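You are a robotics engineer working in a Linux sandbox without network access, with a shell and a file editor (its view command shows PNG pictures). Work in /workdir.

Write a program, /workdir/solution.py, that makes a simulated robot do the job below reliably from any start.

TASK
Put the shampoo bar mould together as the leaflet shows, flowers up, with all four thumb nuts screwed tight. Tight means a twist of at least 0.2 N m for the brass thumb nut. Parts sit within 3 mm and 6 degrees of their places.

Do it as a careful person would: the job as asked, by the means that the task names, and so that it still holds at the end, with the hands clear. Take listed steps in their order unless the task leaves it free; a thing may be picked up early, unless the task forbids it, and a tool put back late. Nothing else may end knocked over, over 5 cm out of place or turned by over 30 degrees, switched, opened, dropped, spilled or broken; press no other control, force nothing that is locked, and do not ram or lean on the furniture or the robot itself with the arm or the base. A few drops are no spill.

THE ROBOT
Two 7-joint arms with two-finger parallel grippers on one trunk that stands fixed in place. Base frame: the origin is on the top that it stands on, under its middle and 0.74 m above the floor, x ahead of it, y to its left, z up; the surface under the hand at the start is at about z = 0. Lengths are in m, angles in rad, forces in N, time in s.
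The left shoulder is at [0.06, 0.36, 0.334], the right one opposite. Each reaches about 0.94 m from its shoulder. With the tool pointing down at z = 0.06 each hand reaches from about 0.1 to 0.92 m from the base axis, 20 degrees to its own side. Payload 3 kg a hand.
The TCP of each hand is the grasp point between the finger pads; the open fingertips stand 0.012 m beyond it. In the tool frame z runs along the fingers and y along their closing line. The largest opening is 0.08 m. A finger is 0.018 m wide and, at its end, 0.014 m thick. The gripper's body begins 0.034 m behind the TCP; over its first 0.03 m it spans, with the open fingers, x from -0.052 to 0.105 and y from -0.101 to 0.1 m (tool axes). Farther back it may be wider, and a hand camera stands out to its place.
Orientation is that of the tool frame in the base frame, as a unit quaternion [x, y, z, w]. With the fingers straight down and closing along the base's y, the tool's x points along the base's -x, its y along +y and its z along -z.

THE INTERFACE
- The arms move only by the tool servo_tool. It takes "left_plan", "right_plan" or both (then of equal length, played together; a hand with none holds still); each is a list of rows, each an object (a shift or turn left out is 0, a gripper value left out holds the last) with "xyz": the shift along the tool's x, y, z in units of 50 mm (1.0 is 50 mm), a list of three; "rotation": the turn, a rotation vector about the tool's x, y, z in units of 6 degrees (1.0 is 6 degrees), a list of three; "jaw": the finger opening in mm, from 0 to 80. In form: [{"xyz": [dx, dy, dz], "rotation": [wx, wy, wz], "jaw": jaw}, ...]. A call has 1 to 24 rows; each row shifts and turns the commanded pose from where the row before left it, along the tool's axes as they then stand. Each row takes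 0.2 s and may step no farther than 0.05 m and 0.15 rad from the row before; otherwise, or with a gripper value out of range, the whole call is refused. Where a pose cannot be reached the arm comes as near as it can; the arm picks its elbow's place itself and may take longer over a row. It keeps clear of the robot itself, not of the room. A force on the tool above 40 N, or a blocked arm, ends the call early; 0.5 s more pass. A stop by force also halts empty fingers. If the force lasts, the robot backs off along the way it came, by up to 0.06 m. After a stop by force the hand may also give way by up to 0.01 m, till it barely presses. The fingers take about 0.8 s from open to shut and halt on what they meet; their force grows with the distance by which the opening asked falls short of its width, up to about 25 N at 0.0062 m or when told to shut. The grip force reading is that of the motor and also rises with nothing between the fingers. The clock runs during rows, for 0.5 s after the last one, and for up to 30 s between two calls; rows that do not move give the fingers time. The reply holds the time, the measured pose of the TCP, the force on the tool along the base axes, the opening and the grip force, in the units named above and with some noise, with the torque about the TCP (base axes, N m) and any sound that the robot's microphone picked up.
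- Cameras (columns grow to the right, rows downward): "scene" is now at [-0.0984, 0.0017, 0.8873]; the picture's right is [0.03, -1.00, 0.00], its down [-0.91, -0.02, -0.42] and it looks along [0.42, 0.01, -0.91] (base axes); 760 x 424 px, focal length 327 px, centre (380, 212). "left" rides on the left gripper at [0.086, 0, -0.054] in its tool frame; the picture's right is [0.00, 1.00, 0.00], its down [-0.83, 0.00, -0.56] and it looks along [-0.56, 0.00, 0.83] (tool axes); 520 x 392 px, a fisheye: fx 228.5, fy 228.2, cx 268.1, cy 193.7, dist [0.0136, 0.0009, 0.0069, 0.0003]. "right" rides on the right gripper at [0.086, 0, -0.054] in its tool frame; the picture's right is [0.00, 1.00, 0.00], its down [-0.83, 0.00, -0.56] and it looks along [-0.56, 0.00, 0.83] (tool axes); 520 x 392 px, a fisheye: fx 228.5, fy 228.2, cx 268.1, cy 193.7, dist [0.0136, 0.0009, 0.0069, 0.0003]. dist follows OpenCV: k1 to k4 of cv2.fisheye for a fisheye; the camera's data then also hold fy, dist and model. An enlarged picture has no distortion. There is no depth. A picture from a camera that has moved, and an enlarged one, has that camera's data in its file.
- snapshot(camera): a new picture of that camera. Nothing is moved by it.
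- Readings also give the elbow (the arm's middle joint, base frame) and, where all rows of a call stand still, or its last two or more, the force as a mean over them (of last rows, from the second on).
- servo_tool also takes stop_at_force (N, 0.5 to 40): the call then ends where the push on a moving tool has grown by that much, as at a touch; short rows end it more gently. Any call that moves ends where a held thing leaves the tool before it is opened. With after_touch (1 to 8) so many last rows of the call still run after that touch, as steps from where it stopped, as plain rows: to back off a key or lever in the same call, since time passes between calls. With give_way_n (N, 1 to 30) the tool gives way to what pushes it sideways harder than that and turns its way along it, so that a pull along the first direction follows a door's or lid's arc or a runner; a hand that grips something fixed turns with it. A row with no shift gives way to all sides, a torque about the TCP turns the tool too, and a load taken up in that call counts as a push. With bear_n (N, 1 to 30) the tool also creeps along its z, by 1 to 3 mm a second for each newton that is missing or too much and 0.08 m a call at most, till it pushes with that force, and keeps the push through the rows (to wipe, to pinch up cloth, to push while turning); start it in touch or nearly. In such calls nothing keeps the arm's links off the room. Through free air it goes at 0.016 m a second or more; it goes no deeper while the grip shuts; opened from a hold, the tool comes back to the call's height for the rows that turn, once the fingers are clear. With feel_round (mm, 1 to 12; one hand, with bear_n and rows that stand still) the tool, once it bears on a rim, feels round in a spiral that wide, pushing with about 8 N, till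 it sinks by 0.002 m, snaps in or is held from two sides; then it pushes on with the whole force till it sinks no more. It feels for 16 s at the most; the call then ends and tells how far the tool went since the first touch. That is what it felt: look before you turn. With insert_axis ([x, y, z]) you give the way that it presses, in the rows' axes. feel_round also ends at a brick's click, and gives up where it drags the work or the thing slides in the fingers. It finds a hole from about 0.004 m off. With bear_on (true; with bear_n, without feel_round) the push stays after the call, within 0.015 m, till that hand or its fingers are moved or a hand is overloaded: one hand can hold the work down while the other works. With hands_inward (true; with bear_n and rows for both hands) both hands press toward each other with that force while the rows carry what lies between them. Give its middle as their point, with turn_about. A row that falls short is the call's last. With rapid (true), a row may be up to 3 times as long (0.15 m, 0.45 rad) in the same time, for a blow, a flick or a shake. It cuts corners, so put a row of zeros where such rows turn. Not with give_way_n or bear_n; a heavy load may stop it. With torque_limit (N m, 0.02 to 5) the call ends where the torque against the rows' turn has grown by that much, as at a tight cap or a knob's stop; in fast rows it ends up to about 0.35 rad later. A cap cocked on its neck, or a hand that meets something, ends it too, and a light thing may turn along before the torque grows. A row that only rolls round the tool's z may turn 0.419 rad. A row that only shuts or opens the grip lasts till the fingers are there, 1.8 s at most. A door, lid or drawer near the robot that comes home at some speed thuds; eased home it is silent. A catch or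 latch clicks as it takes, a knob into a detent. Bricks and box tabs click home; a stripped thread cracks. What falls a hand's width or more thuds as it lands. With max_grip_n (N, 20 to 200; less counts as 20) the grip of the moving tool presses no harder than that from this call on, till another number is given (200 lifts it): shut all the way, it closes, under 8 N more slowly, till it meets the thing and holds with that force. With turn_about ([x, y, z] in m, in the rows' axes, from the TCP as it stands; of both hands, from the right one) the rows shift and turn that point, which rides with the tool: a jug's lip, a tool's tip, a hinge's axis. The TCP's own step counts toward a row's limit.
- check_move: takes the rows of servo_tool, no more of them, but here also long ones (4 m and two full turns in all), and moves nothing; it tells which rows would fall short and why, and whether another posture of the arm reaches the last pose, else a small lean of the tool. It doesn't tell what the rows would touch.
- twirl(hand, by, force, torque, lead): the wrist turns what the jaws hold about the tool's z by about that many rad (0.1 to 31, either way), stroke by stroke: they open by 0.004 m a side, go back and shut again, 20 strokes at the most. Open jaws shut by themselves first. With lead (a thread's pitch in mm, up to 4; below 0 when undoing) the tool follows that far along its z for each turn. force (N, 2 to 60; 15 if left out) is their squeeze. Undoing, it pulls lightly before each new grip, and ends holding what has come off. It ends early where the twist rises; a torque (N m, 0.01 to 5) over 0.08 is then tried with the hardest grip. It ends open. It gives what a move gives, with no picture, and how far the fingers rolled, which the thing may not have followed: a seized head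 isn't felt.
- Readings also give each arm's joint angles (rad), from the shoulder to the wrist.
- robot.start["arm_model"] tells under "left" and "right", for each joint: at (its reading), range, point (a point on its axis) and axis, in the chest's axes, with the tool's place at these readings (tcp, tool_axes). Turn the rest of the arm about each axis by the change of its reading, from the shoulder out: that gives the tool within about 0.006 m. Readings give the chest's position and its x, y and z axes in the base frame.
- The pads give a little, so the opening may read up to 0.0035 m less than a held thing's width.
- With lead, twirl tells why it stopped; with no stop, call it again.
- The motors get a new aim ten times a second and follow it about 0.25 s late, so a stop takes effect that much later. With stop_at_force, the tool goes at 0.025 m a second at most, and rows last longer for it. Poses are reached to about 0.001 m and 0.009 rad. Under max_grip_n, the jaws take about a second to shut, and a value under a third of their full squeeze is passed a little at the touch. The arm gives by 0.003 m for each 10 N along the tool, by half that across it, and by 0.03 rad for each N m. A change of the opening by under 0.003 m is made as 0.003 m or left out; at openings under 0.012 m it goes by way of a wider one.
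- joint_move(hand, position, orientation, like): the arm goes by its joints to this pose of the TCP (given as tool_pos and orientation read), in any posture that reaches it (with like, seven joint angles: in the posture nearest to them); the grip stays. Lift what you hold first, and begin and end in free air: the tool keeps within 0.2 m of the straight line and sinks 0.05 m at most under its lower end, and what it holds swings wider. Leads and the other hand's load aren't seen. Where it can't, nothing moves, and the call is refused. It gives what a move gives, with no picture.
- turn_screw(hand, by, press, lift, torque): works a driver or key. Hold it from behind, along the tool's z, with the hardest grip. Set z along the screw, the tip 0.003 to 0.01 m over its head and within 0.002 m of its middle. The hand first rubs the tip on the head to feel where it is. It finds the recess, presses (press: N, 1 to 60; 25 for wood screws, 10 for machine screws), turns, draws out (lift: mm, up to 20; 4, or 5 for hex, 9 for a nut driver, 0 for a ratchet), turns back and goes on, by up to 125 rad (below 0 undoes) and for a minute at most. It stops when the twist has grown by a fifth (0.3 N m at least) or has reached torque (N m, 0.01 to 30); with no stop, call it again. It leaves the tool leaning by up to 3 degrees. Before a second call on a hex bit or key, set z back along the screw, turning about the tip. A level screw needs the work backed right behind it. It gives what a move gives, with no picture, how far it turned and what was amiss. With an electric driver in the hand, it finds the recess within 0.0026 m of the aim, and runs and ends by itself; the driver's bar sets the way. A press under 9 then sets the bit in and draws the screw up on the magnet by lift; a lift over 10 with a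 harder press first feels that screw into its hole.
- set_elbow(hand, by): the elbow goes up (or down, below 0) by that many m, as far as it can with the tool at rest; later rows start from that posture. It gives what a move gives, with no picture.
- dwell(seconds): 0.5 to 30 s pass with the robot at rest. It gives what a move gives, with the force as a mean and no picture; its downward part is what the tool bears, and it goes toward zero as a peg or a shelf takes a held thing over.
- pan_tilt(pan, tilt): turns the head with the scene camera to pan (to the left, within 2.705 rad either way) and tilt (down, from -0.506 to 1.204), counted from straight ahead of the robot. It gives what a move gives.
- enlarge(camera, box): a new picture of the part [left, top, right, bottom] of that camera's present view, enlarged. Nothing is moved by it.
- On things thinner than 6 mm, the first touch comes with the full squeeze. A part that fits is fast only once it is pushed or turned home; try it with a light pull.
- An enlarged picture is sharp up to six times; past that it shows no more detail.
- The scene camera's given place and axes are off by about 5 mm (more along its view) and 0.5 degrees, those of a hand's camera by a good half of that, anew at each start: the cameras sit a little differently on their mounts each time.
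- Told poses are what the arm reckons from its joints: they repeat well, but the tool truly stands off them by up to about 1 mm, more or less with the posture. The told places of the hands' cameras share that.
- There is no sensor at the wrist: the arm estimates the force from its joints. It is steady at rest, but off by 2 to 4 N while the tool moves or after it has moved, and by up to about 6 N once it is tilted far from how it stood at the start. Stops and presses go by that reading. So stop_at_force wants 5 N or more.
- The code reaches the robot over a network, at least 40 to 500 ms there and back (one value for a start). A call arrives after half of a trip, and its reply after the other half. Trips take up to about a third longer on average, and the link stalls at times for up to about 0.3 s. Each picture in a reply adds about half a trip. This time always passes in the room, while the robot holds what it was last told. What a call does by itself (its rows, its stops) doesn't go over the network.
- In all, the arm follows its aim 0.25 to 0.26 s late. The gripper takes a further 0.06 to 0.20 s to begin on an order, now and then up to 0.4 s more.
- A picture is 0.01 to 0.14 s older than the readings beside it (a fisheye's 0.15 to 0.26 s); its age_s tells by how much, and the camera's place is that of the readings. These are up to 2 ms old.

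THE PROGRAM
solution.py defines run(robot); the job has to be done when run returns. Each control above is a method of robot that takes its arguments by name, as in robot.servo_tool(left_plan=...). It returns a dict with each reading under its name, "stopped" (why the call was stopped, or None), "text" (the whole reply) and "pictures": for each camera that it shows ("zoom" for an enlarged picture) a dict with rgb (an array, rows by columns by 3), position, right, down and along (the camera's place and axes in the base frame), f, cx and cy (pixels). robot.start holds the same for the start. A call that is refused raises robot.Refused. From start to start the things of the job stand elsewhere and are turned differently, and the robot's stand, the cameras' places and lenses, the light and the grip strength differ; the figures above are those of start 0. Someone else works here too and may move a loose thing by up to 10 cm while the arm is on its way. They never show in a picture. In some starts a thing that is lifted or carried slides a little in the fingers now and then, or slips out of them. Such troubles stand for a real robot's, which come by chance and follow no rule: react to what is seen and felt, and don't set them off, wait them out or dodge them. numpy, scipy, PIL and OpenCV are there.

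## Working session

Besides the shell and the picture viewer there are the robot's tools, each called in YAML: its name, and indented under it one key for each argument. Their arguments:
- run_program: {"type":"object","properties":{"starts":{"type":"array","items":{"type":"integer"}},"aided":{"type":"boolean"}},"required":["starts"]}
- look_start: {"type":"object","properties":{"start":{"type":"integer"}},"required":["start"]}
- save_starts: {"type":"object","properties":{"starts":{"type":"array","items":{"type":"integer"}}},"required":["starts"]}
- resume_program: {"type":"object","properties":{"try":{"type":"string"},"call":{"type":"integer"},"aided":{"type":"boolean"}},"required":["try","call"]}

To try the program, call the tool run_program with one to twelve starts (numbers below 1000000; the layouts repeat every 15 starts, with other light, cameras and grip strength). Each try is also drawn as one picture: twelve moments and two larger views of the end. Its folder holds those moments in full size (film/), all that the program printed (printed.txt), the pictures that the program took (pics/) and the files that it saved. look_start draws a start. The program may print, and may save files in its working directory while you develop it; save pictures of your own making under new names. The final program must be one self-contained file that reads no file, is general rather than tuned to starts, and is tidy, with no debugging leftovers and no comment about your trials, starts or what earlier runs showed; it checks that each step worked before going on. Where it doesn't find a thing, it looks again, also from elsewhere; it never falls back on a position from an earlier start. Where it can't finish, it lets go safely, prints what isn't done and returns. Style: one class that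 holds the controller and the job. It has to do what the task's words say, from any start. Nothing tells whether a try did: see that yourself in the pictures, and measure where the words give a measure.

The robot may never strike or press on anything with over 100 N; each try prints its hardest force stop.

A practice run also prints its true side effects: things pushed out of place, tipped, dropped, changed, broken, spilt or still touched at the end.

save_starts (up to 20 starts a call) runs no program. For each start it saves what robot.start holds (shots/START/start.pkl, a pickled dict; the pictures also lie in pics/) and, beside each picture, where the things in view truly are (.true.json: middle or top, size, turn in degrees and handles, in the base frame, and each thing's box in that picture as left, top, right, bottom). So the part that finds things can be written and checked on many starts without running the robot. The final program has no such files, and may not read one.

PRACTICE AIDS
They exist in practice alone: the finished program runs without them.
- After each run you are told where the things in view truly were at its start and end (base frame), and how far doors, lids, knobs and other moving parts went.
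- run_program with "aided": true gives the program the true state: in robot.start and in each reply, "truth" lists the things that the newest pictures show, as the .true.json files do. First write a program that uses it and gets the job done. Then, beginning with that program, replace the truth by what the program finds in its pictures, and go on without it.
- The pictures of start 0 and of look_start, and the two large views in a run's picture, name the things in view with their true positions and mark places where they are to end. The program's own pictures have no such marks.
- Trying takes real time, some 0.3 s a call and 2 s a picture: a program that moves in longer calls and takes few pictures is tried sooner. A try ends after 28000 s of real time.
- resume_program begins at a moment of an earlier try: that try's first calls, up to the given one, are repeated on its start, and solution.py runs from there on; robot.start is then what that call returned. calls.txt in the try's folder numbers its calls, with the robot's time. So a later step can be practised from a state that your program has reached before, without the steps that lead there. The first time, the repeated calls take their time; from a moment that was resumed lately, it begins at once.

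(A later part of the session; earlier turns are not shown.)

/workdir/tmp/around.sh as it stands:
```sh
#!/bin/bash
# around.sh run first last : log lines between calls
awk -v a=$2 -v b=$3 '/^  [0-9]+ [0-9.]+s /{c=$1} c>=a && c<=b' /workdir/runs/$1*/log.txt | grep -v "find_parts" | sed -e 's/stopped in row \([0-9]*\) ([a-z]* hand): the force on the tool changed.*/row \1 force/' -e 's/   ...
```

```bash
cd /workdir && tmp/around.sh 019_start135 55 70; echo; tmp/around.sh 019_start149 28 90
```

```text
 55 103.8s servo l [ 427.5 -148.9 84.5 0.5 0. -0.3] w 61.2 F [-0.1 0.4 -0.8] T [0.04, -0.16, 0.01] 
 fit#67 v23 measure_loose flower plate [ 428.2 -148.4 8.8 0.4 0.1 -0. ] d [ 0.5 0.2 0.6 -0. 0.1 0.1] sup 0.97 sure 0.94 n 167 truth-est [-0.2 0.4 -0.6] yaw -0.4 tilt 0
 fit#68 v23 measure_loose clamp bar [ 308.4 -151.1 7.7 90.5 -0. -0.2] d [ 0.4 -0.5 -0.5 -0.2 -0. -0. ] sup 0.95 sure 0.92 n 245 truth-est [-0.3 1.1 0.3] yaw -0.5 tilt 0
 fit#69 v23 measure_loose short divider [ 429. -205.5 8. 0.4 -0. -0.3] d [-0.8 0. -0.2 -0.3 -0. 0.1] sup 0.81 sure 0.68 n 128 truth-est [-1. 0.4 0.5] yaw -0.4 tilt 0
 fit#70 v23 measure_loose short divider [ 429. -205.5 8. 0.4 -0. -0.3] d [ 0. -0. -0. -0. -0. 0.] sup 0.81 sure 0.68 n 128 truth-est [-1. 0.4 0.5] yaw -0.4 tilt 0
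 57 106.2s servo l [ 428.3 -148.2 50.2 0.5 0.1 -0.2] w 52.8 F [ 0.1 -0.9 0.5] T [0.08, -0.12, 0.16] 
 fit#71 v24 measure_loose flower plate [ 428.4 -148.2 8.8 0.4 -0. -0. ] d [ 0.2 0.2 0.6 -0. -0. 0. ] sup 0.90 sure 0.82 n 221 truth-est [-0.4 0.2 -0.6] yaw -0.4 tilt 0
 59 108.7s servo l [ 428.4 -148. 25.8 0.5 0.1 -0.2] w 52.8 F [-0.1 -1.9 -0.1] T [0.22, -0.1, 0.1] {saf: 8} 
 60 110.5s servo l [ 428.4 -147.9 25.9 0.5 0.1 -0.2] w 47.5 F [ 0.2 -2.1 -0.2] T [0.22, -0.14, 0.1] 
 61 112.2s servo l [ 428.3 -148.8 41.2 0.5 0.1 -0.2] w 47.5 F [ 0.1 -0.8 -0.4] T [0.17, -0.14, -0.04] {saf: 15} 
 62 113.4s servo l [ 427.6 -148. 86. 0.5 0.1 -0.1] w 47.5 F [-0.1 -0.1 -1.9] T [0.13, -0.15, -0.11] 
 63 114.9s servo l [ 427.6 -147.9 209.8 0.5 0.1 -0.1] w 47.5 F [-0.3 -0.6 -2. ] T [0.13, -0.03, -0.09] 
 64 119.1s joint l [ 366. 42.5 232.2 -129.4 0.3 0.3] w 4.6 F [ 0.2 -0.3 -0.7] T [0.05, -0.03, -0.02] {'unlike': [0.02, 0.26, 0.05, -0.32, 0.0, 0.05, 1.18]} STOP stopped (left hand): the held thing lef
 | heard: thud / stopped (left hand): the held thing left the tool; the commanded pose is now the measured one
MISHAP the arm was held up on its way [([0.3, 0.078, 0.033], 167.0, 0), ([0.428, -0.148, 0.013], 0.0, 0)]
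 65 120.3s servo l [ 366. 42.5 232.2 -129.4 0.3 0.3] w 11.0 F [ 0.2 0. -0.7] T [0.03, -0.03, -0.02] 
 66 123.4s joint l [533.7 387.3 598.2 -2.5 4.4 -8.8] w 11.0 F [ 0.6 -1.3 -1.3] T [0.13, 0.06, 0.08] 
 fit#72 v25,26,27,28 find_base base [306.7 103.7 7.9 -13. -0.1 -0.1] d [ 0.1 -0.1 -0.3 -0.1 -0. -0.1] sup 0.78 sure 0.75 n 653 truth-est [0.3 0.2 0.2] yaw 0.0 tilt 0

 28 56.5s joint r [ 427.3 -70.3 209.5 -179.8 0.5 0.1] w 80.0 F [-0.5 1.8 1.1] T [-0.25, 0.1, -0.09] {'unlike': [0.21, 0.0, -0.21, -0.0, -0.02, 0.0, 0.01]} 
 29 58.4s servo r [ 426.9 -70.1 82.1 -179.9 0.5 0.1] w 70.1 F [-1.1 0.7 1.4] T [-0.12, 0.08, -0.03] 
 fit#39 v15 measure_loose flower plate [428. -69.1 8.6 -0.1 -0.2 0. ] d [ 0.3 1.2 0.4 0. -0.2 -0.1] sup 0.98 sure 0.96 n 169 truth-est [ 0. -0.9 -0.4] yaw 0.1 tilt 0
 fit#40 v15 measure_loose flower plate [ 427.8 -147.1 8.4 -0.1 0. -0.6] d [ 0.1 1.4 0.2 -0.6 0. -0.1] sup 0.91 sure 0.86 n 204 truth-est [ 0.2 -0.9 -0.2] yaw 0.1 tilt 0
 fit#41 v15 measure_loose clamp bar [ 233.5 -108.8 8.2 177.1 -0. 0. ] d [-1.3 -1.3 -0. 0. -0. -0. ] sup 0.64 sure 0.62 n 70 truth-est [-0.5 -1.2 -0.2] yaw -0.1 tilt 0
 31 60.8s servo r [ 427.5 -69.5 47.9 -179.9 0.5 0.1] w 62.1 F [0. 1.1 0.7] T [-0.14, 0.25, 0.04] 
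 fit#42 v16 measure_loose flower plate [427.9 -69.4 8.6 -0.1 -0.2 -0. ] d [-0. -0.2 0.4 -0. -0.2 -0. ] sup 0.97 sure 0.92 n 174 truth-est [ 0.1 -0.6 -0.4] yaw 0.1 tilt 0
 33 63.5s servo r [428. -69. 23. 179.9 0.1 -0. ] w 62.1 F [0.4 0.8 1. ] T [-0.05, 0.13, 0.09] {saf: 8} 
 34 65.4s servo r [428. -69.2 22.9 179.9 0.1 -0. ] w 48.0 F [0.3 0.8 1.1] T [-0.06, 0.06, 0.08] 
 35 67.1s servo r [427.7 -69.3 38.4 179.9 0.2 0.1] w 48.0 F [-0.3 0. 0.4] T [-0.04, 0.07, -0.17] {saf: 15} 
 36 68.3s servo r [427.4 -69.3 83.4 179.9 0.1 0.1] w 48.0 F [-0.7 1.9 -0.1] T [-0.19, 0.09, -0.11] 
 37 69.8s servo r [428. -69.9 210.4 179.9 0.1 -0. ] w 48.0 F [-0.1 1.6 -0.1] T [-0.16, 0.07, -0.08] 
 38 74.1s joint r [357.1 71.9 211. 50.9 -0.4 -0.5] w 0.0 F [0.4 1.3 1.1] T [-0.16, 0.16, 0.01] {'unlike': [-0.09, -0.04, 0.01, 0.05, -0.01, -0.02, -0.65]} STOP stopped (right hand): the held thing lef
 | heard: thud / stopped (right hand): the held thing left the tool; the commanded pose is now the measured one
MISHAP the arm was held up on its way [([0.428, -0.07, 0.013], 0.0, 0), ([0.428, -0.148, 0.013], 0.0, 0)]
 39 75.3s servo r [357.3 71.5 210.9 51.1 -0.4 -0.5] w 6.1 F [0.4 1.3 1.2] T [-0.16, 0.18, 0.02] 
 40 77.8s joint r [ 533.7 -387.4 598.7 2.5 4.3 8.9] w 6.1 F [-0.7 1. 1. ] T [-0.05, 0.06, -0.08] 
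 fit#43 v17,18,19,20 find_base base [320.6 132.2 8.2 17.5 -0. -0. ] d [ 0. 0. -0. 0. -0. -0.] sup 0.84 sure 0.80 n 633 truth-est [ 0.4 -0.2 -0.1] yaw 0.5 tilt 0
 46 89.7s joint r [ 269.9 -0.1 250.4 -179.9 0.1 0. ] w 6.1 F [0.7 0.4 0.7] T [0.02, 0.21, -0.01] 
 47 91.5s servo r [270. -0.2 250.3 180. 0.1 0. ] w 79.8 F [0.7 0.4 0.8] T [0.03, 0.21, 0.0] 
 50 97.2s joint r [ 533.8 -386.4 598.3 2.1 4.6 8.7] w 79.8 F [-2.4 1.6 0.9] T [-0.21, -0.01, -0.11] 
 51 101.1s joint l [270. 0.2 249.7 179.9 0.1 -0. ] w 80.0 F [1.7 0.1 1.4] T [-0.06, 0.2, 0.18] 
 52 102.2s servo l [270.1 0.2 249.7 180. 0. 0. ] w 80.0 F [1.1 0.1 0.7] T [0.01, 0.16, 0.19] 
 55 107.8s joint l [533.8 387.6 597.7 -2.4 4.5 -8.8] w 80.0 F [ 1.1 -0.2 -0.1] T [0.08, -0.14, 0.09] 
 56 110.4s joint r [329.6 0.3 299.6 104.5 0.3 0. ] w 79.8 F [-1.4 1.3 -0.1] T [-0.05, 0.0, 0.01] 
 57 113.1s joint r [ 419.8 -370.2 365.3 100. -0.1 -0.1] w 79.8 F [-0.1 1.4 2.3] T [-0.13, 0.18, -0.05] 
 58 114.3s servo r [ 419.9 -369.9 365.2 100. -0.1 -0.1] w 79.8 F [-0.1 1.4 2.4] T [-0.14, 0.17, -0.05] 
 63 119.9s joint r [329.6 0.8 299.8 103.6 0.1 0.2] w 79.8 F [-0.1 1. 2. ] T [-0.09, 0.09, 0.02] 
 64 122.8s joint r [ 534. -387.7 598.4 2.4 4.6 8.8] w 79.8 F [-1.1 0.8 0.3] T [-0.05, 0.06, 0.02] 
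 65 126.2s joint l [ 419.7 370.6 364.5 -100.2 0. 0. ] w 80.0 F [ 0. -0.2 1.8] T [0.08, -0.13, 0.24] 
 66 127.3s servo l [ 419.9 370.4 364.7 -100.1 0. 0. ] w 80.0 F [-0.1 -0.1 1.9] T [0.05, -0.13, 0.25] 
SURVEY missing ['flower plate']
 flower plate [ 427.8 -148.5 8.3 0.1 -0.5 0. ] truth-est [ 0.3 0.5 -0.1] yaw -0.1 tilt 0
 short wall [367.6 372.4 8.1 -0. -0.2 0.1] truth-est [ 0.5 -0.4 0.4] yaw 0.0 tilt 0
 short wall [367.6 418.5 8.1 -0. -0.1 0.2] truth-est [ 0.5 -0.4 0.4] yaw 0.0 tilt 0
 long wall [357.1 307.7 8.1 -0.2 -0.3 1.6] truth-est [-0. -1. -0.3] yaw 0.2 tilt 0
 long wall [367.6 280.3 8.2 -0. -0.2 -0. ] truth-est [ 0.5 -0.3 -0.3] yaw 0.0 tilt 0
 thumb nut [ 200.6 -152.4 4.2 0.1 -21.9 -0.2] truth-est [ 0. 0.4 -1.7] yaw 89.9 tilt 15
 thumb nut [ 143. -198.4 0. -0. -0. -0. ] truth-est [ 1. 0.4 -0. ] yaw 68.0 tilt 0
 thumb nut [124.1 1.1 0. 0. -0. 0. ] truth-est [ 0.9 -0.1 -0. ] yaw 82.0 tilt 0
 thumb nut [ 293.6 -238.8 8.2 0. -0.1 -0. ] truth-est [ 0.4 0.7 -0.2] yaw 21.0 tilt 0
 clamp bar [ 232.1 -110.1 8.2 177.1 -0.1 0. ] truth-est [ 0.8 0.1 -0.2] yaw -0.1 tilt 0
 clamp bar [416.2 514.7 6.5 170. 2.8 15. ] truth-est [-0.2 -0.3 0.7] yaw -0.0 tilt 16
 long divider [493.2 110.2 8.2 90. -0.1 -0.5] truth-est [-0.1 -0.2 -0.1] yaw 0.0 tilt 0
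 short divider [ 427.7 -205.6 8.2 -0.1 0. -0.3] truth-est [0.3 0.5 0.3] yaw 0.1 tilt 0
 short divider [ 427.8 -252.7 8.2 -0.1 0. -0.2] truth-est [0.2 0.6 0.3] yaw 0.1 tilt 0
TAKE flower plate [ 427.8 -148.5 8.3 0.1 -0.5 0. ] left grip [ 0. 0. 17. 0. 0. 0.] roll 0 cost 6.4 open 53/62 drop 0.0 goal [ 328.7 106.4 27.7 -162.5 0. 0. ]
 71 137.4s joint l [ 426.5 -148.6 209.7 0.2 -0.7 -0.1] w 80.0 F [-0.2 0.5 1.2] T [0.0, 0.01, 0.18] 
 72 139.4s servo l [ 427.3 -148.6 85.5 0.1 -0.6 -0. ] w 61.0 F [-0.7 1.4 -0.3] T [-0.2, -0.14, 0.25] 
 fit#102 v33 measure_loose flower plate [ 427.7 -148.4 8.4 -0.3 0.2 -0. ] d [ 0. 0.1 0.2 -0. 0.2 -0.4] sup 0.98 sure 0.96 n 169 truth-est [ 0.3 0.4 -0.2] yaw 0.3 tilt 0
 fit#103 v33 measure_loose clamp bar [ 232.9 -109.8 8.1 177.3 -0. 0. ] d [-0.7 -0.3 -0.1 0. -0. 0.2] sup 0.88 sure 0.87 n 44 truth-est [ 0.1 -0.2 -0.1] yaw -0.3 tilt 0
 fit#104 v33 measure_loose short divider [ 427.7 -205.4 8. -0.3 0.1 -0.4] d [ 0. 0.1 -0.2 -0.4 0.1 -0.2] sup 0.84 sure 0.70 n 129 truth-est [0.2 0.3 0.5] yaw 0.3 tilt 0
 74 141.7s servo l [ 427.5 -148.6 51. -0.3 -0.1 0. ] w 53.0 F [-0.7 0.9 0.9] T [-0.01, -0.03, 0.1] 
 fit#105 v34 measure_loose flower plate [ 427.3 -148.3 8.7 -0.3 0.1 0. ] d [-0.4 0.1 0.5 0. 0.1 0. ] sup 0.98 sure 0.97 n 200 truth-est [ 0.7 0.3 -0.5] yaw 0.3 tilt 0
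 76 144.1s servo l [ 427.5 -148.1 25.9 -0.3 -0.1 0. ] w 53.0 F [-0.3 0.3 2.7] T [-0.04, -0.15, 0.25] {saf: 8} 
 77 146.0s servo l [ 427.2 -148.2 26. -0.3 -0.1 0. ] w 47.7 F [-0.3 0.3 2.7] T [-0.05, -0.15, 0.24] 
 78 147.7s servo l [ 427.1 -148.2 41.2 -0.3 -0.1 -0.1] w 47.7 F [-0.5 0. -2. ] T [-0.08, -0.12, -0.05] {saf: 15} 
 79 149.1s servo l [ 427.2 -148.5 86.3 -0.3 -0.1 0. ] w 47.7 F [-0.5 0.7 -0.7] T [0.05, -0.1, 0.01] 
 80 150.6s servo l [ 427.3 -148.1 210.4 -0.3 -0.1 0. ] w 47.7 F [ 0.1 1.1 -1.1] T [-0.25, -0.02, -0.04] 
 81 155.7s joint l [ 328.5 106.2 210. -162.3 0.3 -0.2] w 47.7 F [ 0.4 -0.2 0.8] T [0.07, 0.01, 0.08] 
 fit#106 v35 measure_base base [320.8 132.2 7.9 17.2 0. -0. ] d [ 0.2 0. -0.3 -0. 0. -0.3] sup 0.93 sure 0.90 n 202 truth-est [ 0.2 -0.2 0.1] yaw 0.8 tilt 0
 fit#107 v35 measure_held flower plate [ 328. 106.4 192.5 -162.2 0.2 -0.2] d [-0.4 -0.3 0.5 -0. 0.2 -0.1] sup 0.89 sure 0.86 n 203 truth-est [ 0. -0.4 -0.3] yaw 0.2 tilt 0
 fit#108 v35 measure_held flower plate [ 328. 106.4 192.5 -162.2 0.2 -0.2] d [-0.4 -0.3 0.5 -0. 0.2 -0.1] sup 0.89 sure 0.86 n 203 truth-est [ 0. -0.4 -0.3] yaw 0.2 tilt 0
 83 158.2s servo l [ 328.9 106. 61.5 -163. -0.4 -0.2] w 37.8 F [-0.5 0.4 1.8] T [-0.06, -0.02, 0.24] STOP stopped in row 5 (left hand): the held thing left the tool; the commanded pose is now the meas
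MISHAP the hand was held up on its way [([0.359, 0.064, 0.033], -136.0, 0), ([0.328, 0.106, 0.197], -162.0, 0)]
 84 159.8s servo l [ 328.9 106.2 61.4 -162.9 -0.4 -0.2] w 43.4 F [-0.5 0.4 1.7] T [-0.05, -0.02, 0.25] 
 85 161.5s servo l [ 329. 106.6 209.8 -162.9 -0.3 -0.3] w 43.4 F [ 1. -0.6 -1.4] T [0.02, 0.12, 0.04] 
 86 165.4s joint l [533.3 386.6 598.7 -2.4 4.6 -8.9] w 43.4 F [0.4 0.9 0.4] T [-0.07, -0.14, -0.02] 
 fit#109 v36,37,38,39 find_base base [320.6 132.2 8.1 17.5 -0. -0. ] d [-0.2 -0. -0.1 -0. -0. 0.3] sup 0.84 sure 0.80 n 634 truth-est [ 0.4 -0.2 -0.1] yaw 0.5 tilt 0
```

```bash
cd /workdir && W=190 tmp/around.sh 019_start144 196 290 | grep -v "^ [a-z ]*\[.*truth-est" | awk '!/measure_held/ || ++k%2' | sed 's/ T \[[^]]*\]//; s/ sure [0-9.]*//'
```

```text
 196 336.8s servo l [315.1 172.6 128.2 0.3 -0.5 -0.2] w 26.0 F [-0.1 0.4 -0.3] 
 fit#190 v65 measure_base base [316.5 113.7 8.2 0.8 -0.1 0.1] d [ 0.1 0.2 0. 0.1 -0.1 0. ] sup 0.83 n 953 truth-est [-0.4 1.4 -0.2] yaw 0.2 tilt 0
 fit#191 v65 measure_seated long wall [315.6 171.8 27.8 0.7 -0.1 0.2] d [ 0.1 -0. -0.7 0.1 -0. -0.2] sup 0.89 n 201 truth-est [-0.6 1.3 0. ] yaw 0.3 tilt 0
 proud 0.1
DONE fill long wall fitted 6 call 197 t 337 real 201 s
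TAKE long divider [493.6 110.6 8.1 90.1 -0.1 -0.7] left grip [ 14. 0. 49.8 180. 0. 0. ] roll -6 cost 7.2 open 18/18 drop 0.0 goal [316.4 113.7 27.7 0.8 -0.1 0.1]
 198 339.4s servo l [314.9 172.5 211.1 0.5 -0.6 -0.2] w 26.0 F [-0.5 0.4 -0.3] 
 199 342.6s joint l [486.2 124.7 210.2 -90. 0.1 6.6] w 26.0 F [-1.2 0.6 1.3] 
 200 344.3s servo l [485.9 124.7 117.5 -89.8 0.1 6.6] w 26.0 F [-0.2 -0.2 1.7] 
 fit#192 v66 measure_loose long divider [493.1 110. 8.1 90.2 0.1 -0. ] d [-0.6 0.2 -0.1 -0. 0.1 0.1] sup 0.79 n 95 truth-est [-0.1 -0. -0. ] yaw -0.2 tilt 0
 fit#193 v66 measure_loose long divider [493.1 109.9 8.1 90.2 0.1 -0. ] d [-0.1 -0. -0. -0. 0. 0. ] sup 0.80 n 95 truth-est [-0.1 0.1 0. ] yaw -0.2 tilt 0
 fit#194 v66 measure_loose short divider [494.4 71.6 8.2 90.4 0. -0. ] d [-0. 1.9 -0. -0. 0. 0.3] sup 0.97 n 2 truth-est [ -66.4 -276.6 0.3] yaw 89.6 tilt 0
 202 346.6s servo l [490.4 124. 83.1 -89.8 0.2 6. ] w 18.1 F [-0.3 -0.3 2.4] 
 fit#195 v67 measure_loose long divider [493. 109.8 8. 90.3 0.1 0.1] d [-0.1 0.1 -0.2 0.1 0.1 0. ] sup 0.88 n 112 truth-est [-0. 0.1 0.1] yaw -0.3 tilt 0
 204 349.3s servo l [492.9 123.5 57.7 -89.8 0.2 6. ] w 18.1 F [0.3 0.4 1.6] {saf: 8} 
 205 350.8s servo l [492.2 123.5 57.8 -90. 0.2 5.8] w 3.4 F [-1.4 0.9 2. ] 
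 206 352.4s servo l [491.7 124.3 73.2 -89.9 0.1 6.1] w 3.2 F [-0.5 -1.2 0. ] {saf: 15} 
 207 353.9s servo l [486.6 123.8 117.6 -89.9 0.2 6. ] w 0.0 F [-0.7 -0.8 -1.5] STOP stopped in row 2 (left hand): the held thing left the tool; the commanded pose is no
MISHAP the hand was held up on its way [([0.493, 0.11, 0.031], -90.0, 0)]
 208 355.2s servo l [486.7 123.8 117.5 -89.9 0.2 6. ] w 6.1 F [-0.7 -0.8 -1.5] 
 209 356.7s servo l [486.3 124. 210.4 -89.9 0.1 6.1] w 6.1 F [0. 1.4 1. ] 
 210 359.6s joint l [533.6 387.8 598.3 -2.3 4.5 -8.7] w 6.1 F [0.9 0. 0.5] 
 fit#196 v68,69,70,71 find_base base [316. 115. 8.2 0.7 -0.3 0.1] d [-0.5 1.4 -0. 0.1 -0.3 -0.1] sup 0.83 n 1764 truth-est [ 0.3 0. -0.1] yaw 0.3 tilt 0
SURVEY missing []
TAKE long divider [493.4 113.8 8.2 90.1 -0. -0.7] right grip [ 0. 0. 49.8 0. 0. 0. ] roll 6 cost 7.8 open 18/18 drop 0.0 goal [ 315.8 115. 27.7 -179.3 0.3 -0.1]
 216 370.2s joint r [486.2 112.8 210.2 90. 0. -6.6] w 26.0 F [-0.5 0.2 2.8] 
 217 371.9s servo r [486.1 113.5 117.3 90. 0.1 -6.6] w 26.0 F [-1.4 0. 2.7] 
 fit#222 v72 measure_loose long divider [493.6 113.3 8.1 90. -0.1 -0. ] d [-0.6 -0.5 -0.1 -0. -0.1 -0.1] sup 0.90 n 91 truth-est [-0.6 -0.2 0. ] yaw -0.0 tilt 0
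 fit#223 v72 measure_loose short divider [494.6 73.3 8.2 90.4 -0. -0. ] d [ 1.7 1.7 -0. -0. -0. 0.4] sup 0.48 n 17 truth-est [ -66.6 -278.3 0.3] yaw 89.6 tilt 0
 fit#224 v72 measure_loose short divider [494.6 73.4 8.2 90.4 -0. -0. ] d [ 0.1 0. -0. -0. 0. 0. ] sup 0.39 n 14 truth-est [ -66.6 -278.4 0.3] yaw 89.6 tilt 0
 219 374.2s servo r [491. 112.6 82.1 90. 0.1 -6.1] w 18.1 F [-0.9 0.3 3.6] 
 fit#225 v73 measure_loose long divider [493.3 113.2 8.1 90.1 -0. 0. ] d [-0. 0.3 -0.1 0. -0. 0.1] sup 0.92 n 97 truth-est [-0.3 -0.2 0. ] yaw -0.1 tilt 0
 221 376.8s servo r [493.6 113.2 57.5 90. 0.2 -6.1] w 18.1 F [-1.4 -0.3 2.9] {saf: 8} 
 222 378.2s servo r [492.2 113.5 57.5 90.2 0.2 -5.8] w 3.6 F [-3.6 -0.5 3.5] 
 223 379.9s servo r [492.2 112.4 72.9 90. 0.2 -6.1] w 3.2 F [-0.1 -0.4 1.3] {saf: 15} 
 224 381.1s servo r [487.1 113. 117.7 90. 0.2 -6.1] w 3.2 F [-1.5 -0.5 1. ] 
 225 383.4s servo r [487.4 113.6 208.7 90. 0.2 -6.1] w 3.2 F [-0.1 -0.6 1.8] 
 226 386.3s joint r [ 315.8 115.5 209.5 -179.5 0.2 0. ] w 3.2 F [-1.1 0.5 1.3] 
 fit#226 v74 measure_base base [316.1 115.3 7.6 0.7 -0.1 0.1] d [ 0.1 0.2 -0.6 0.1 -0.1 -0. ] sup 0.79 n 817 truth-est [-0. -0.2 0.4] yaw 0.3 tilt 0
 fit#227 v74 measure_held long divider [ 315.7 116.2 159.4 -179.3 0.3 0.3] d [-0.2 -0.6 0.3 -0.3 0. -0.1] sup 0.86 n 100 truth-est [-0.6 -1.3 -0.3] yaw 0.3 tilt 1
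 228 388.7s servo r [ 315.8 115. 130. -179.4 0.1 -0.3] w 3.2 F [-2. -0.8 0.4] 
 fit#229 v75 measure_base base [315.7 115.6 8.1 0.7 0. 0. ] d [-0.3 0.3 -0.1 0. 0. 0. ] sup 0.72 n 1050 truth-est [ 0.3 -0.5 -0.1] yaw 0.3 tilt 0
 fit#230 v75 measure_held long divider [ 315.6 115.9 80. -179.3 0. -0.1] d [-0.3 -0.6 0.2 -0.3 -0.1 -0.1] sup 0.89 n 99 truth-est [ 0.4 -0.9 0.1] yaw 0.3 tilt 1
 230 390.5s servo r [ 315.9 114.9 127.2 -179.4 0.1 -0.3] w 3.2 F [-1.4 -0.8 1.6] 
 231 393.6s servo r [ 316.3 115.6 78.1 -179.4 0.1 -0.3] w 3.2 F [-1.4 -1.6 5.6] {saf: 9} 
 fit#232 v76 measure_base base [315.7 115.6 8.1 0.7 0. -0.1] d [-0.1 0.1 -0.1 -0.1 0. 0. ] sup 0.77 n 771 truth-est [ 0.3 -0.8 -0. ] yaw 0.3 tilt 0
 fit#233 v76 measure_held long divider [ 316.3 116.5 28.1 -179.1 0.3 -0.1] d [-0.1 -0.5 0.2 -0.3 0.1 -0.3] sup 0.93 n 95 truth-est [-0.2 -0.4 0. ] yaw 0.1 tilt 0
 233 395.6s servo r [ 316.2 115.2 76.6 -179.4 0.1 -0.3] w 18.2 F [-1.8 0.4 0.5] 
 234 397.2s servo r [ 315.9 115.3 136.6 -179.4 0.1 -0.5] w 18.2 F [-1.3 1.8 2.5] 
 fit#235 v77 measure_base base [315.9 115.7 7.9 0.8 -0. -0.2] d [ 0.2 0. -0.3 -0.2 -0. 0. ] sup 0.79 n 1173 truth-est [ 0.1 -0.8 0.2] yaw 0.2 tilt 0
 fit#236 v77 measure_seated long divider [316.1 115.3 28.4 0.8 0.4 -1.2] d [ 0.2 -0.4 0.3 -1. 0.4 0. ] sup 0.96 n 243 truth-est [-0.2 0.2 -0.3] yaw 0.2 tilt 0
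 proud 1.7
DONE fill long divider fitted 7 call 235 t 397 real 317 s
TAKE short divider [ 428.5 -205.2 8.2 0. -0. -0.3] right grip [27. 0. 29. 0. 0. 0.] roll 0 cost 2.6 open 18/18 drop 0.0 goal [288.9 115.4 37.5 90.8 0.2 -0. ]
 236 400.5s servo r [ 315.6 115. 209.6 -179.4 0.1 -0.5] w 18.2 F [ 0.2 -0.6 2. ] 
 237 404.9s joint r [ 455.4 -204.6 209.9 -0.1 -0.2 -0.2] w 18.2 F [-1.4 -0.5 0.6] 
 238 406.5s servo r [ 455.6 -204.4 96.6 0. -0.1 -0.2] w 26.2 F [-0.3 -1.2 1.9] 
 fit#237 v78 measure_loose short divider [ 427.7 -205.5 8.3 0.1 0. -0. ] d [-0.9 -0.3 0.1 -0. 0. 0.1] sup 0.99 n 121 truth-est [0.3 0.5 0.2] yaw -0.1 tilt 0
 fit#238 v78 measure_loose clamp bar [ 311.7 -150.2 8.2 90.4 0. 0.1] d [-0. -3.8 -0. 0.1 0. 0.2] sup 0.85 n 32 truth-est [-3.7 0.2 -0.2] yaw -0.4 tilt 0
 240 408.8s servo r [ 454.4 -205.1 61.5 0. 0. 0.2] w 18.2 F [-0.3 -0.9 1.9] 
 fit#239 v79 measure_loose short divider [ 427.5 -205.5 8.1 0. 0.1 -0.2] d [-0.2 -0. -0.1 -0.2 0.1 -0.1] sup 0.91 n 124 truth-est [0.5 0.5 0.4] yaw -0.0 tilt 0
 242 411.4s servo r [ 454.8 -205.2 36.5 0. 0. 0.2] w 18.2 F [ 0. -1. 1.9] {saf: 8} 
 243 412.7s servo r [ 454.7 -205.2 36.7 0. 0. -0.3] w 4.0 F [-0.8 -1.3 2.3] 
 244 414.4s servo r [ 454.5 -205.6 51.7 0. 0. -0.3] w 4.0 F [-1.1 0.5 2.1] {saf: 15} 
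 245 415.7s servo r [ 454.5 -205.5 97.2 -0. 0.2 -0.3] w 4.0 F [-1.2 -0.2 1.5] 
 246 417.1s servo r [ 454.3 -205. 210.2 -0. 0.2 -0.3] w 4.0 F [-0.9 0. 1.6] 
 247 420.2s joint r [289.4 142. 210.3 90.6 0.1 -0.1] w 4.0 F [-1.6 -0.2 1. ] 
 fit#240 v80 measure_base base [316.4 115.2 7.6 0.8 0. -0.1] d [ 0.5 -0.5 -0.6 -0.1 0. 0. ] sup 0.77 n 904 truth-est [-0.4 -0.3 0.4] yaw 0.2 tilt 0
 fit#241 v80 measure_held short divider [290.5 114.8 181.3 90.7 0.3 0.1] d [ 0.2 -0.7 0. -0.2 0.2 -0.1] sup 0.89 n 87 truth-est [-0.5 0.1 0.2] yaw 0.3 tilt 0
 249 423.5s servo r [287.9 142.7 109.8 90.6 0.1 -0.1] w 4.0 F [-1.5 -0.1 0.4] 
 fit#243 v81 measure_base base [316.3 115.3 8.1 0.8 0.2 -0.1] d [-0.1 0.1 -0.1 -0.1 0.2 0. ] sup 0.77 n 1193 truth-est [-0.5 -0.4 -0. ] yaw 0.2 tilt 0
 fit#244 v81 measure_held short divider [288.9 115.6 81.2 90.7 0.3 0.1] d [ 0.1 -0.7 -0.4 -0.2 0.2 -0.1] sup 0.96 n 86 truth-est [-1. 0.3 -0.7] yaw 0.3 tilt 0
 251 425.3s servo r [288.6 141.8 106.3 90.6 0.1 -0.1] w 4.0 F [-0.4 0.4 1.6] 
 252 428.3s servo r [288. 142.6 66.6 90.6 0.1 -0.1] w 4.0 F [-1.4 -0.1 3. ] {saf: 9} STOP row 9 force
 fit#246 v82 measure_base base [316.3 115.4 8.1 0.8 0.1 0. ] d [-0.1 0.1 -0.1 0. 0.1 0. ] sup 0.72 n 871 truth-est [-0.4 -0.4 -0.1] yaw 0.2 tilt 0
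 fit#247 v82 measure_held short divider [289.1 115.6 37.9 90.7 0.1 0.1] d [-0. -0.7 -0.2 -0.2 0.1 -0.1] sup 0.98 n 82 truth-est [-0.1 0.4 0.6] yaw 0.3 tilt 0
 254 430.3s servo r [288. 142.6 66.6 90.6 0.1 -0.1] w 18.1 F [-1.3 -0.2 2.7] 
 255 432.0s servo r [288.1 141.7 126.8 90.6 0.1 -0.1] w 18.1 F [-1.5 -1.7 2.8] 
 fit#249 v83 measure_base base [316.3 115.1 8. 0.8 0.2 -0.1] d [ 0.1 -0.3 -0.2 -0.1 0.2 -0. ] sup 0.77 n 1331 truth-est [-0.5 -0.2 0. ] yaw 0.2 tilt 0
 fit#250 v83 measure_seated short divider [289.4 114.8 40.7 90.6 0.7 -0.2] d [ 0. 0. 2. -0.6 -0.3 -0.2] sup 0.97 n 121 truth-est [-0.4 1. -2.2] yaw 0.4 tilt 0
 proud 3.5
 257 434.0s servo r [288.1 141.7 126.5 90.6 0.1 -0.1] w 0.0 F [-1.4 -1.7 2.8] 
 258 437.1s servo r [288.9 142.9 85.2 90.6 0.1 -0.1] w 0.0 F [-1. -0.1 3.4] {saf: 10} STOP row 12 force
 259 438.8s servo r [288.5 142. 126.4 90.6 0.1 -0.1] w 18.1 F [-1.1 1.1 1.6] 
 fit#251 v84 measure_base base [316.4 115.3 7.8 0.8 0.2 -0.1] d [ 0. 0.2 -0.4 -0.1 0.2 0. ] sup 0.76 n 1325 truth-est [-0.5 -0.4 0.3] yaw 0.2 tilt 0
 fit#252 v84 measure_seated short divider [289.5 114.9 39.7 90.8 0.6 -0.1] d [ 0.1 -0. 1.4 -0.6 -0.2 -0.1] sup 0.97 n 121 truth-est [-0.5 0.9 -1.2] yaw 0.2 tilt 0
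 proud 2.8
 261 441.0s servo r [288.6 142. 126.3 90.6 0.1 -0.1] w 0.0 F [-1.2 1.1 1.6] 
 262 444.3s servo r [288.6 142.2 85.2 90.6 0.1 -0.1] w 0.0 F [ 0.2 -2. 3.9] {saf: 20} STOP row 12 force
 263 445.9s servo r [288.2 141.7 126.6 90.6 0. -0.2] w 18.1 F [ 0.1 -0.2 0.8] 
 fit#253 v85 measure_base base [316.3 115.2 8.1 0.8 0.2 -0.1] d [-0.1 -0.1 -0.1 -0.1 0.2 -0. ] sup 0.78 n 1330 truth-est [-0.5 -0.3 -0. ] yaw 0.2 tilt 0
 fit#254 v85 measure_seated short divider [289.4 114.8 40.4 90.9 0.8 0.1] d [-0. -0.1 1.7 -0.7 -0.1 0. ] sup 0.98 n 120 truth-est [-0.4 0.9 -1.9] yaw 0.1 tilt 0
 proud 3.3
MISHAP the short divider doesn't sit in its place [([0.289, 0.116, 0.056], 91.0, 0), ([0.428, -0.252, 0.026], 0.0, 0)]
 265 448.0s servo r [288.6 142.2 209.8 90.6 0. -0.2] w 18.1 F [-0.1 1.5 -0.1] 
 266 451.2s joint r [ 533.8 -385.3 598.9 2.5 4.5 9.1] w 18.1 F [-1.5 -0.1 1.9] 
 fit#255 v86,87,88,89 find_base base [315.7 115.1 8.7 0.7 -0.2 -0.3] d [-0.6 -0.1 0.5 -0.3 -0.2 -0.1] sup 0.79 n 1857 truth-est [ 0.4 -0.4 -0.6] yaw 0.3 tilt 0
SURVEY missing []
TAKE short divider [ 428.5 -252.3 8.2 0. -0.1 -0.2] right grip [-27. 0. 29. 180. 0. 0.] roll 0 cost 2.7 open 18/18 drop 0.0 goal [288.6 114.9 38.3 -89.3 -0.3 0.2]
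 272 464.5s joint r [ 401.9 -252.5 210.5 179.9 -0.1 0. ] w 18.1 F [-1. -0.1 2. ] 
 273 466.2s servo r [ 401.6 -252.1 97. 179.9 -0.1 0. ] w 26.0 F [-0.3 1.3 3.6] 
 fit#279 v90 measure_loose short divider [ 428.4 -250.8 8.2 0. -0.1 -0. ] d [-0.1 1.4 0. -0. -0.1 -0. ] sup 0.98 n 120 truth-est [-0.3 -1.2 0.3] yaw -0.0 tilt 0
 fit#280 v90 measure_loose clamp bar [ 309.7 -150.4 8.3 90.1 -0. 0.2] d [-0.2 -1.8 0.1 0.2 -0. -0.1] sup 0.81 n 124 truth-est [-1.7 0.4 -0.3] yaw -0.1 tilt 0
 275 468.5s servo r [ 401.4 -250.7 62.2 179.9 -0.1 0. ] w 18.1 F [-0.1 0.1 2.5] 
 fit#281 v91 measure_loose short divider [ 428.2 -250.7 8.3 0. -0.2 0.3] d [-0.2 0.1 0.1 0.3 -0.2 0. ] sup 0.94 n 126 truth-est [-0.1 -1.2 0.2] yaw -0.0 tilt 0
 277 471.0s servo r [ 400.9 -251.1 36.6 179.9 -0.2 0. ] w 18.1 F [-0.8 1.6 2.2] {saf: 8} 
 278 472.3s servo r [ 400.8 -251.2 36.7 179.9 0.3 -0. ] w 4.0 F [-1.1 1.3 2.9] 
 279 473.9s servo r [ 400.9 -251.1 52.4 179.9 0.3 -0. ] w 4.0 F [-1.7 0.8 1.1] {saf: 15} 
 280 475.2s servo r [ 400. -251.1 96.8 179.9 0.2 -0. ] w 4.0 F [-1.2 -0.2 1.5] 
 281 476.7s servo r [ 400.2 -251.4 209.6 179.9 0.2 -0.1] w 4.0 F [-1.2 1.6 2. ] 
 282 480.9s joint r [287.7 142.7 210. 91. 0.1 -0.1] w 4.0 F [ 0.1 -0.4 2. ] 
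 fit#282 v92 measure_base base [316.3 115.5 7.8 0.7 0.1 -0.1] d [ 0.6 0.4 -0.4 -0.1 0.1 0. ] sup 0.76 n 905 truth-est [-0.3 -0.5 0.2] yaw 0.3 tilt 0
 fit#283 v92 measure_held short divider [289. 115.2 181.1 -89. -0.1 -0.1] d [ 0.5 -0.7 -0. -0.2 0. -0.1] sup 0.89 n 87 truth-est [ 0. -0.2 0.4] yaw -0.0 tilt 0
 284 483.6s servo r [287.8 142.2 108.7 90.5 0. -0.2] w 4.0 F [-1.7 -0.8 2. ] 
 fit#285 v93 measure_base base [316.2 115.3 7.9 0.8 0.2 -0. ] d [-0.1 -0.2 -0.3 -0. 0.2 0.1] sup 0.77 n 1142 truth-est [-0.4 -0.3 0.2] yaw 0.2 tilt 0
 fit#286 v93 measure_held short divider [288.8 114.7 80.1 -89.4 -0.2 -0.1] d [ 0.5 -0.7 -0.4 -0.2 0.2 -0.1] sup 0.95 n 87 truth-est [0.1 0.2 0.4] yaw 0.4 tilt 0
 286 485.5s servo r [288.2 142.1 106.3 90.5 0. -0.2] w 4.0 F [-1. -0.6 2.1] 
 287 487.1s servo r [288.6 143.3 101.7 90.5 0. -0.2] w 4.0 F [-0.6 0.3 2. ] {saf: 9} STOP row 4 force
 fit#288 v94 measure_base base [316.5 115.4 8.2 0.8 0.2 0. ] d [ 0.3 0.1 -0. 0. 0.2 -0. ] sup 0.77 n 1146 truth-est [-0.7 -0.3 -0.1] yaw 0.2 tilt 0
 fit#289 v94 measure_held short divider [289.6 115.7 73.2 -89.4 -0.3 -0.1] d [ 0.7 -0.7 -0.5 -0.2 0.3 -0.1] sup 0.96 n 87 truth-est [-0.7 0.3 0.3] yaw 0.4 tilt 0
 289 488.9s servo r [288.5 141.7 109.2 90.5 0. -0.2] w 4.0 F [-1.8 -0.1 1.9] 
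 290 490.2s servo r [288.6 142.3 109.5 90.5 0. -0.2] w 4.0 F [-2.1 -0.2 1.5] 
 fit#291 v95 measure_base base [316.5 115. 8. 0.8 0.2 0. ] d [-0.1 -0.3 -0.2 0. 0.2 0. ] sup 0.75 n 1170 truth-est [-0.6 -0. 0.1] yaw 0.2 tilt 0
 fit#292 v95 measure_held short divider [289.6 114.7 81. -89.4 -0.3 -0.1] d [ 0.6 -0.7 -0.5 -0.2 0.3 -0.1] sup 0.96 n 87 truth-est [-0.7 0.3 -0.5] yaw 0.4 tilt 0
```

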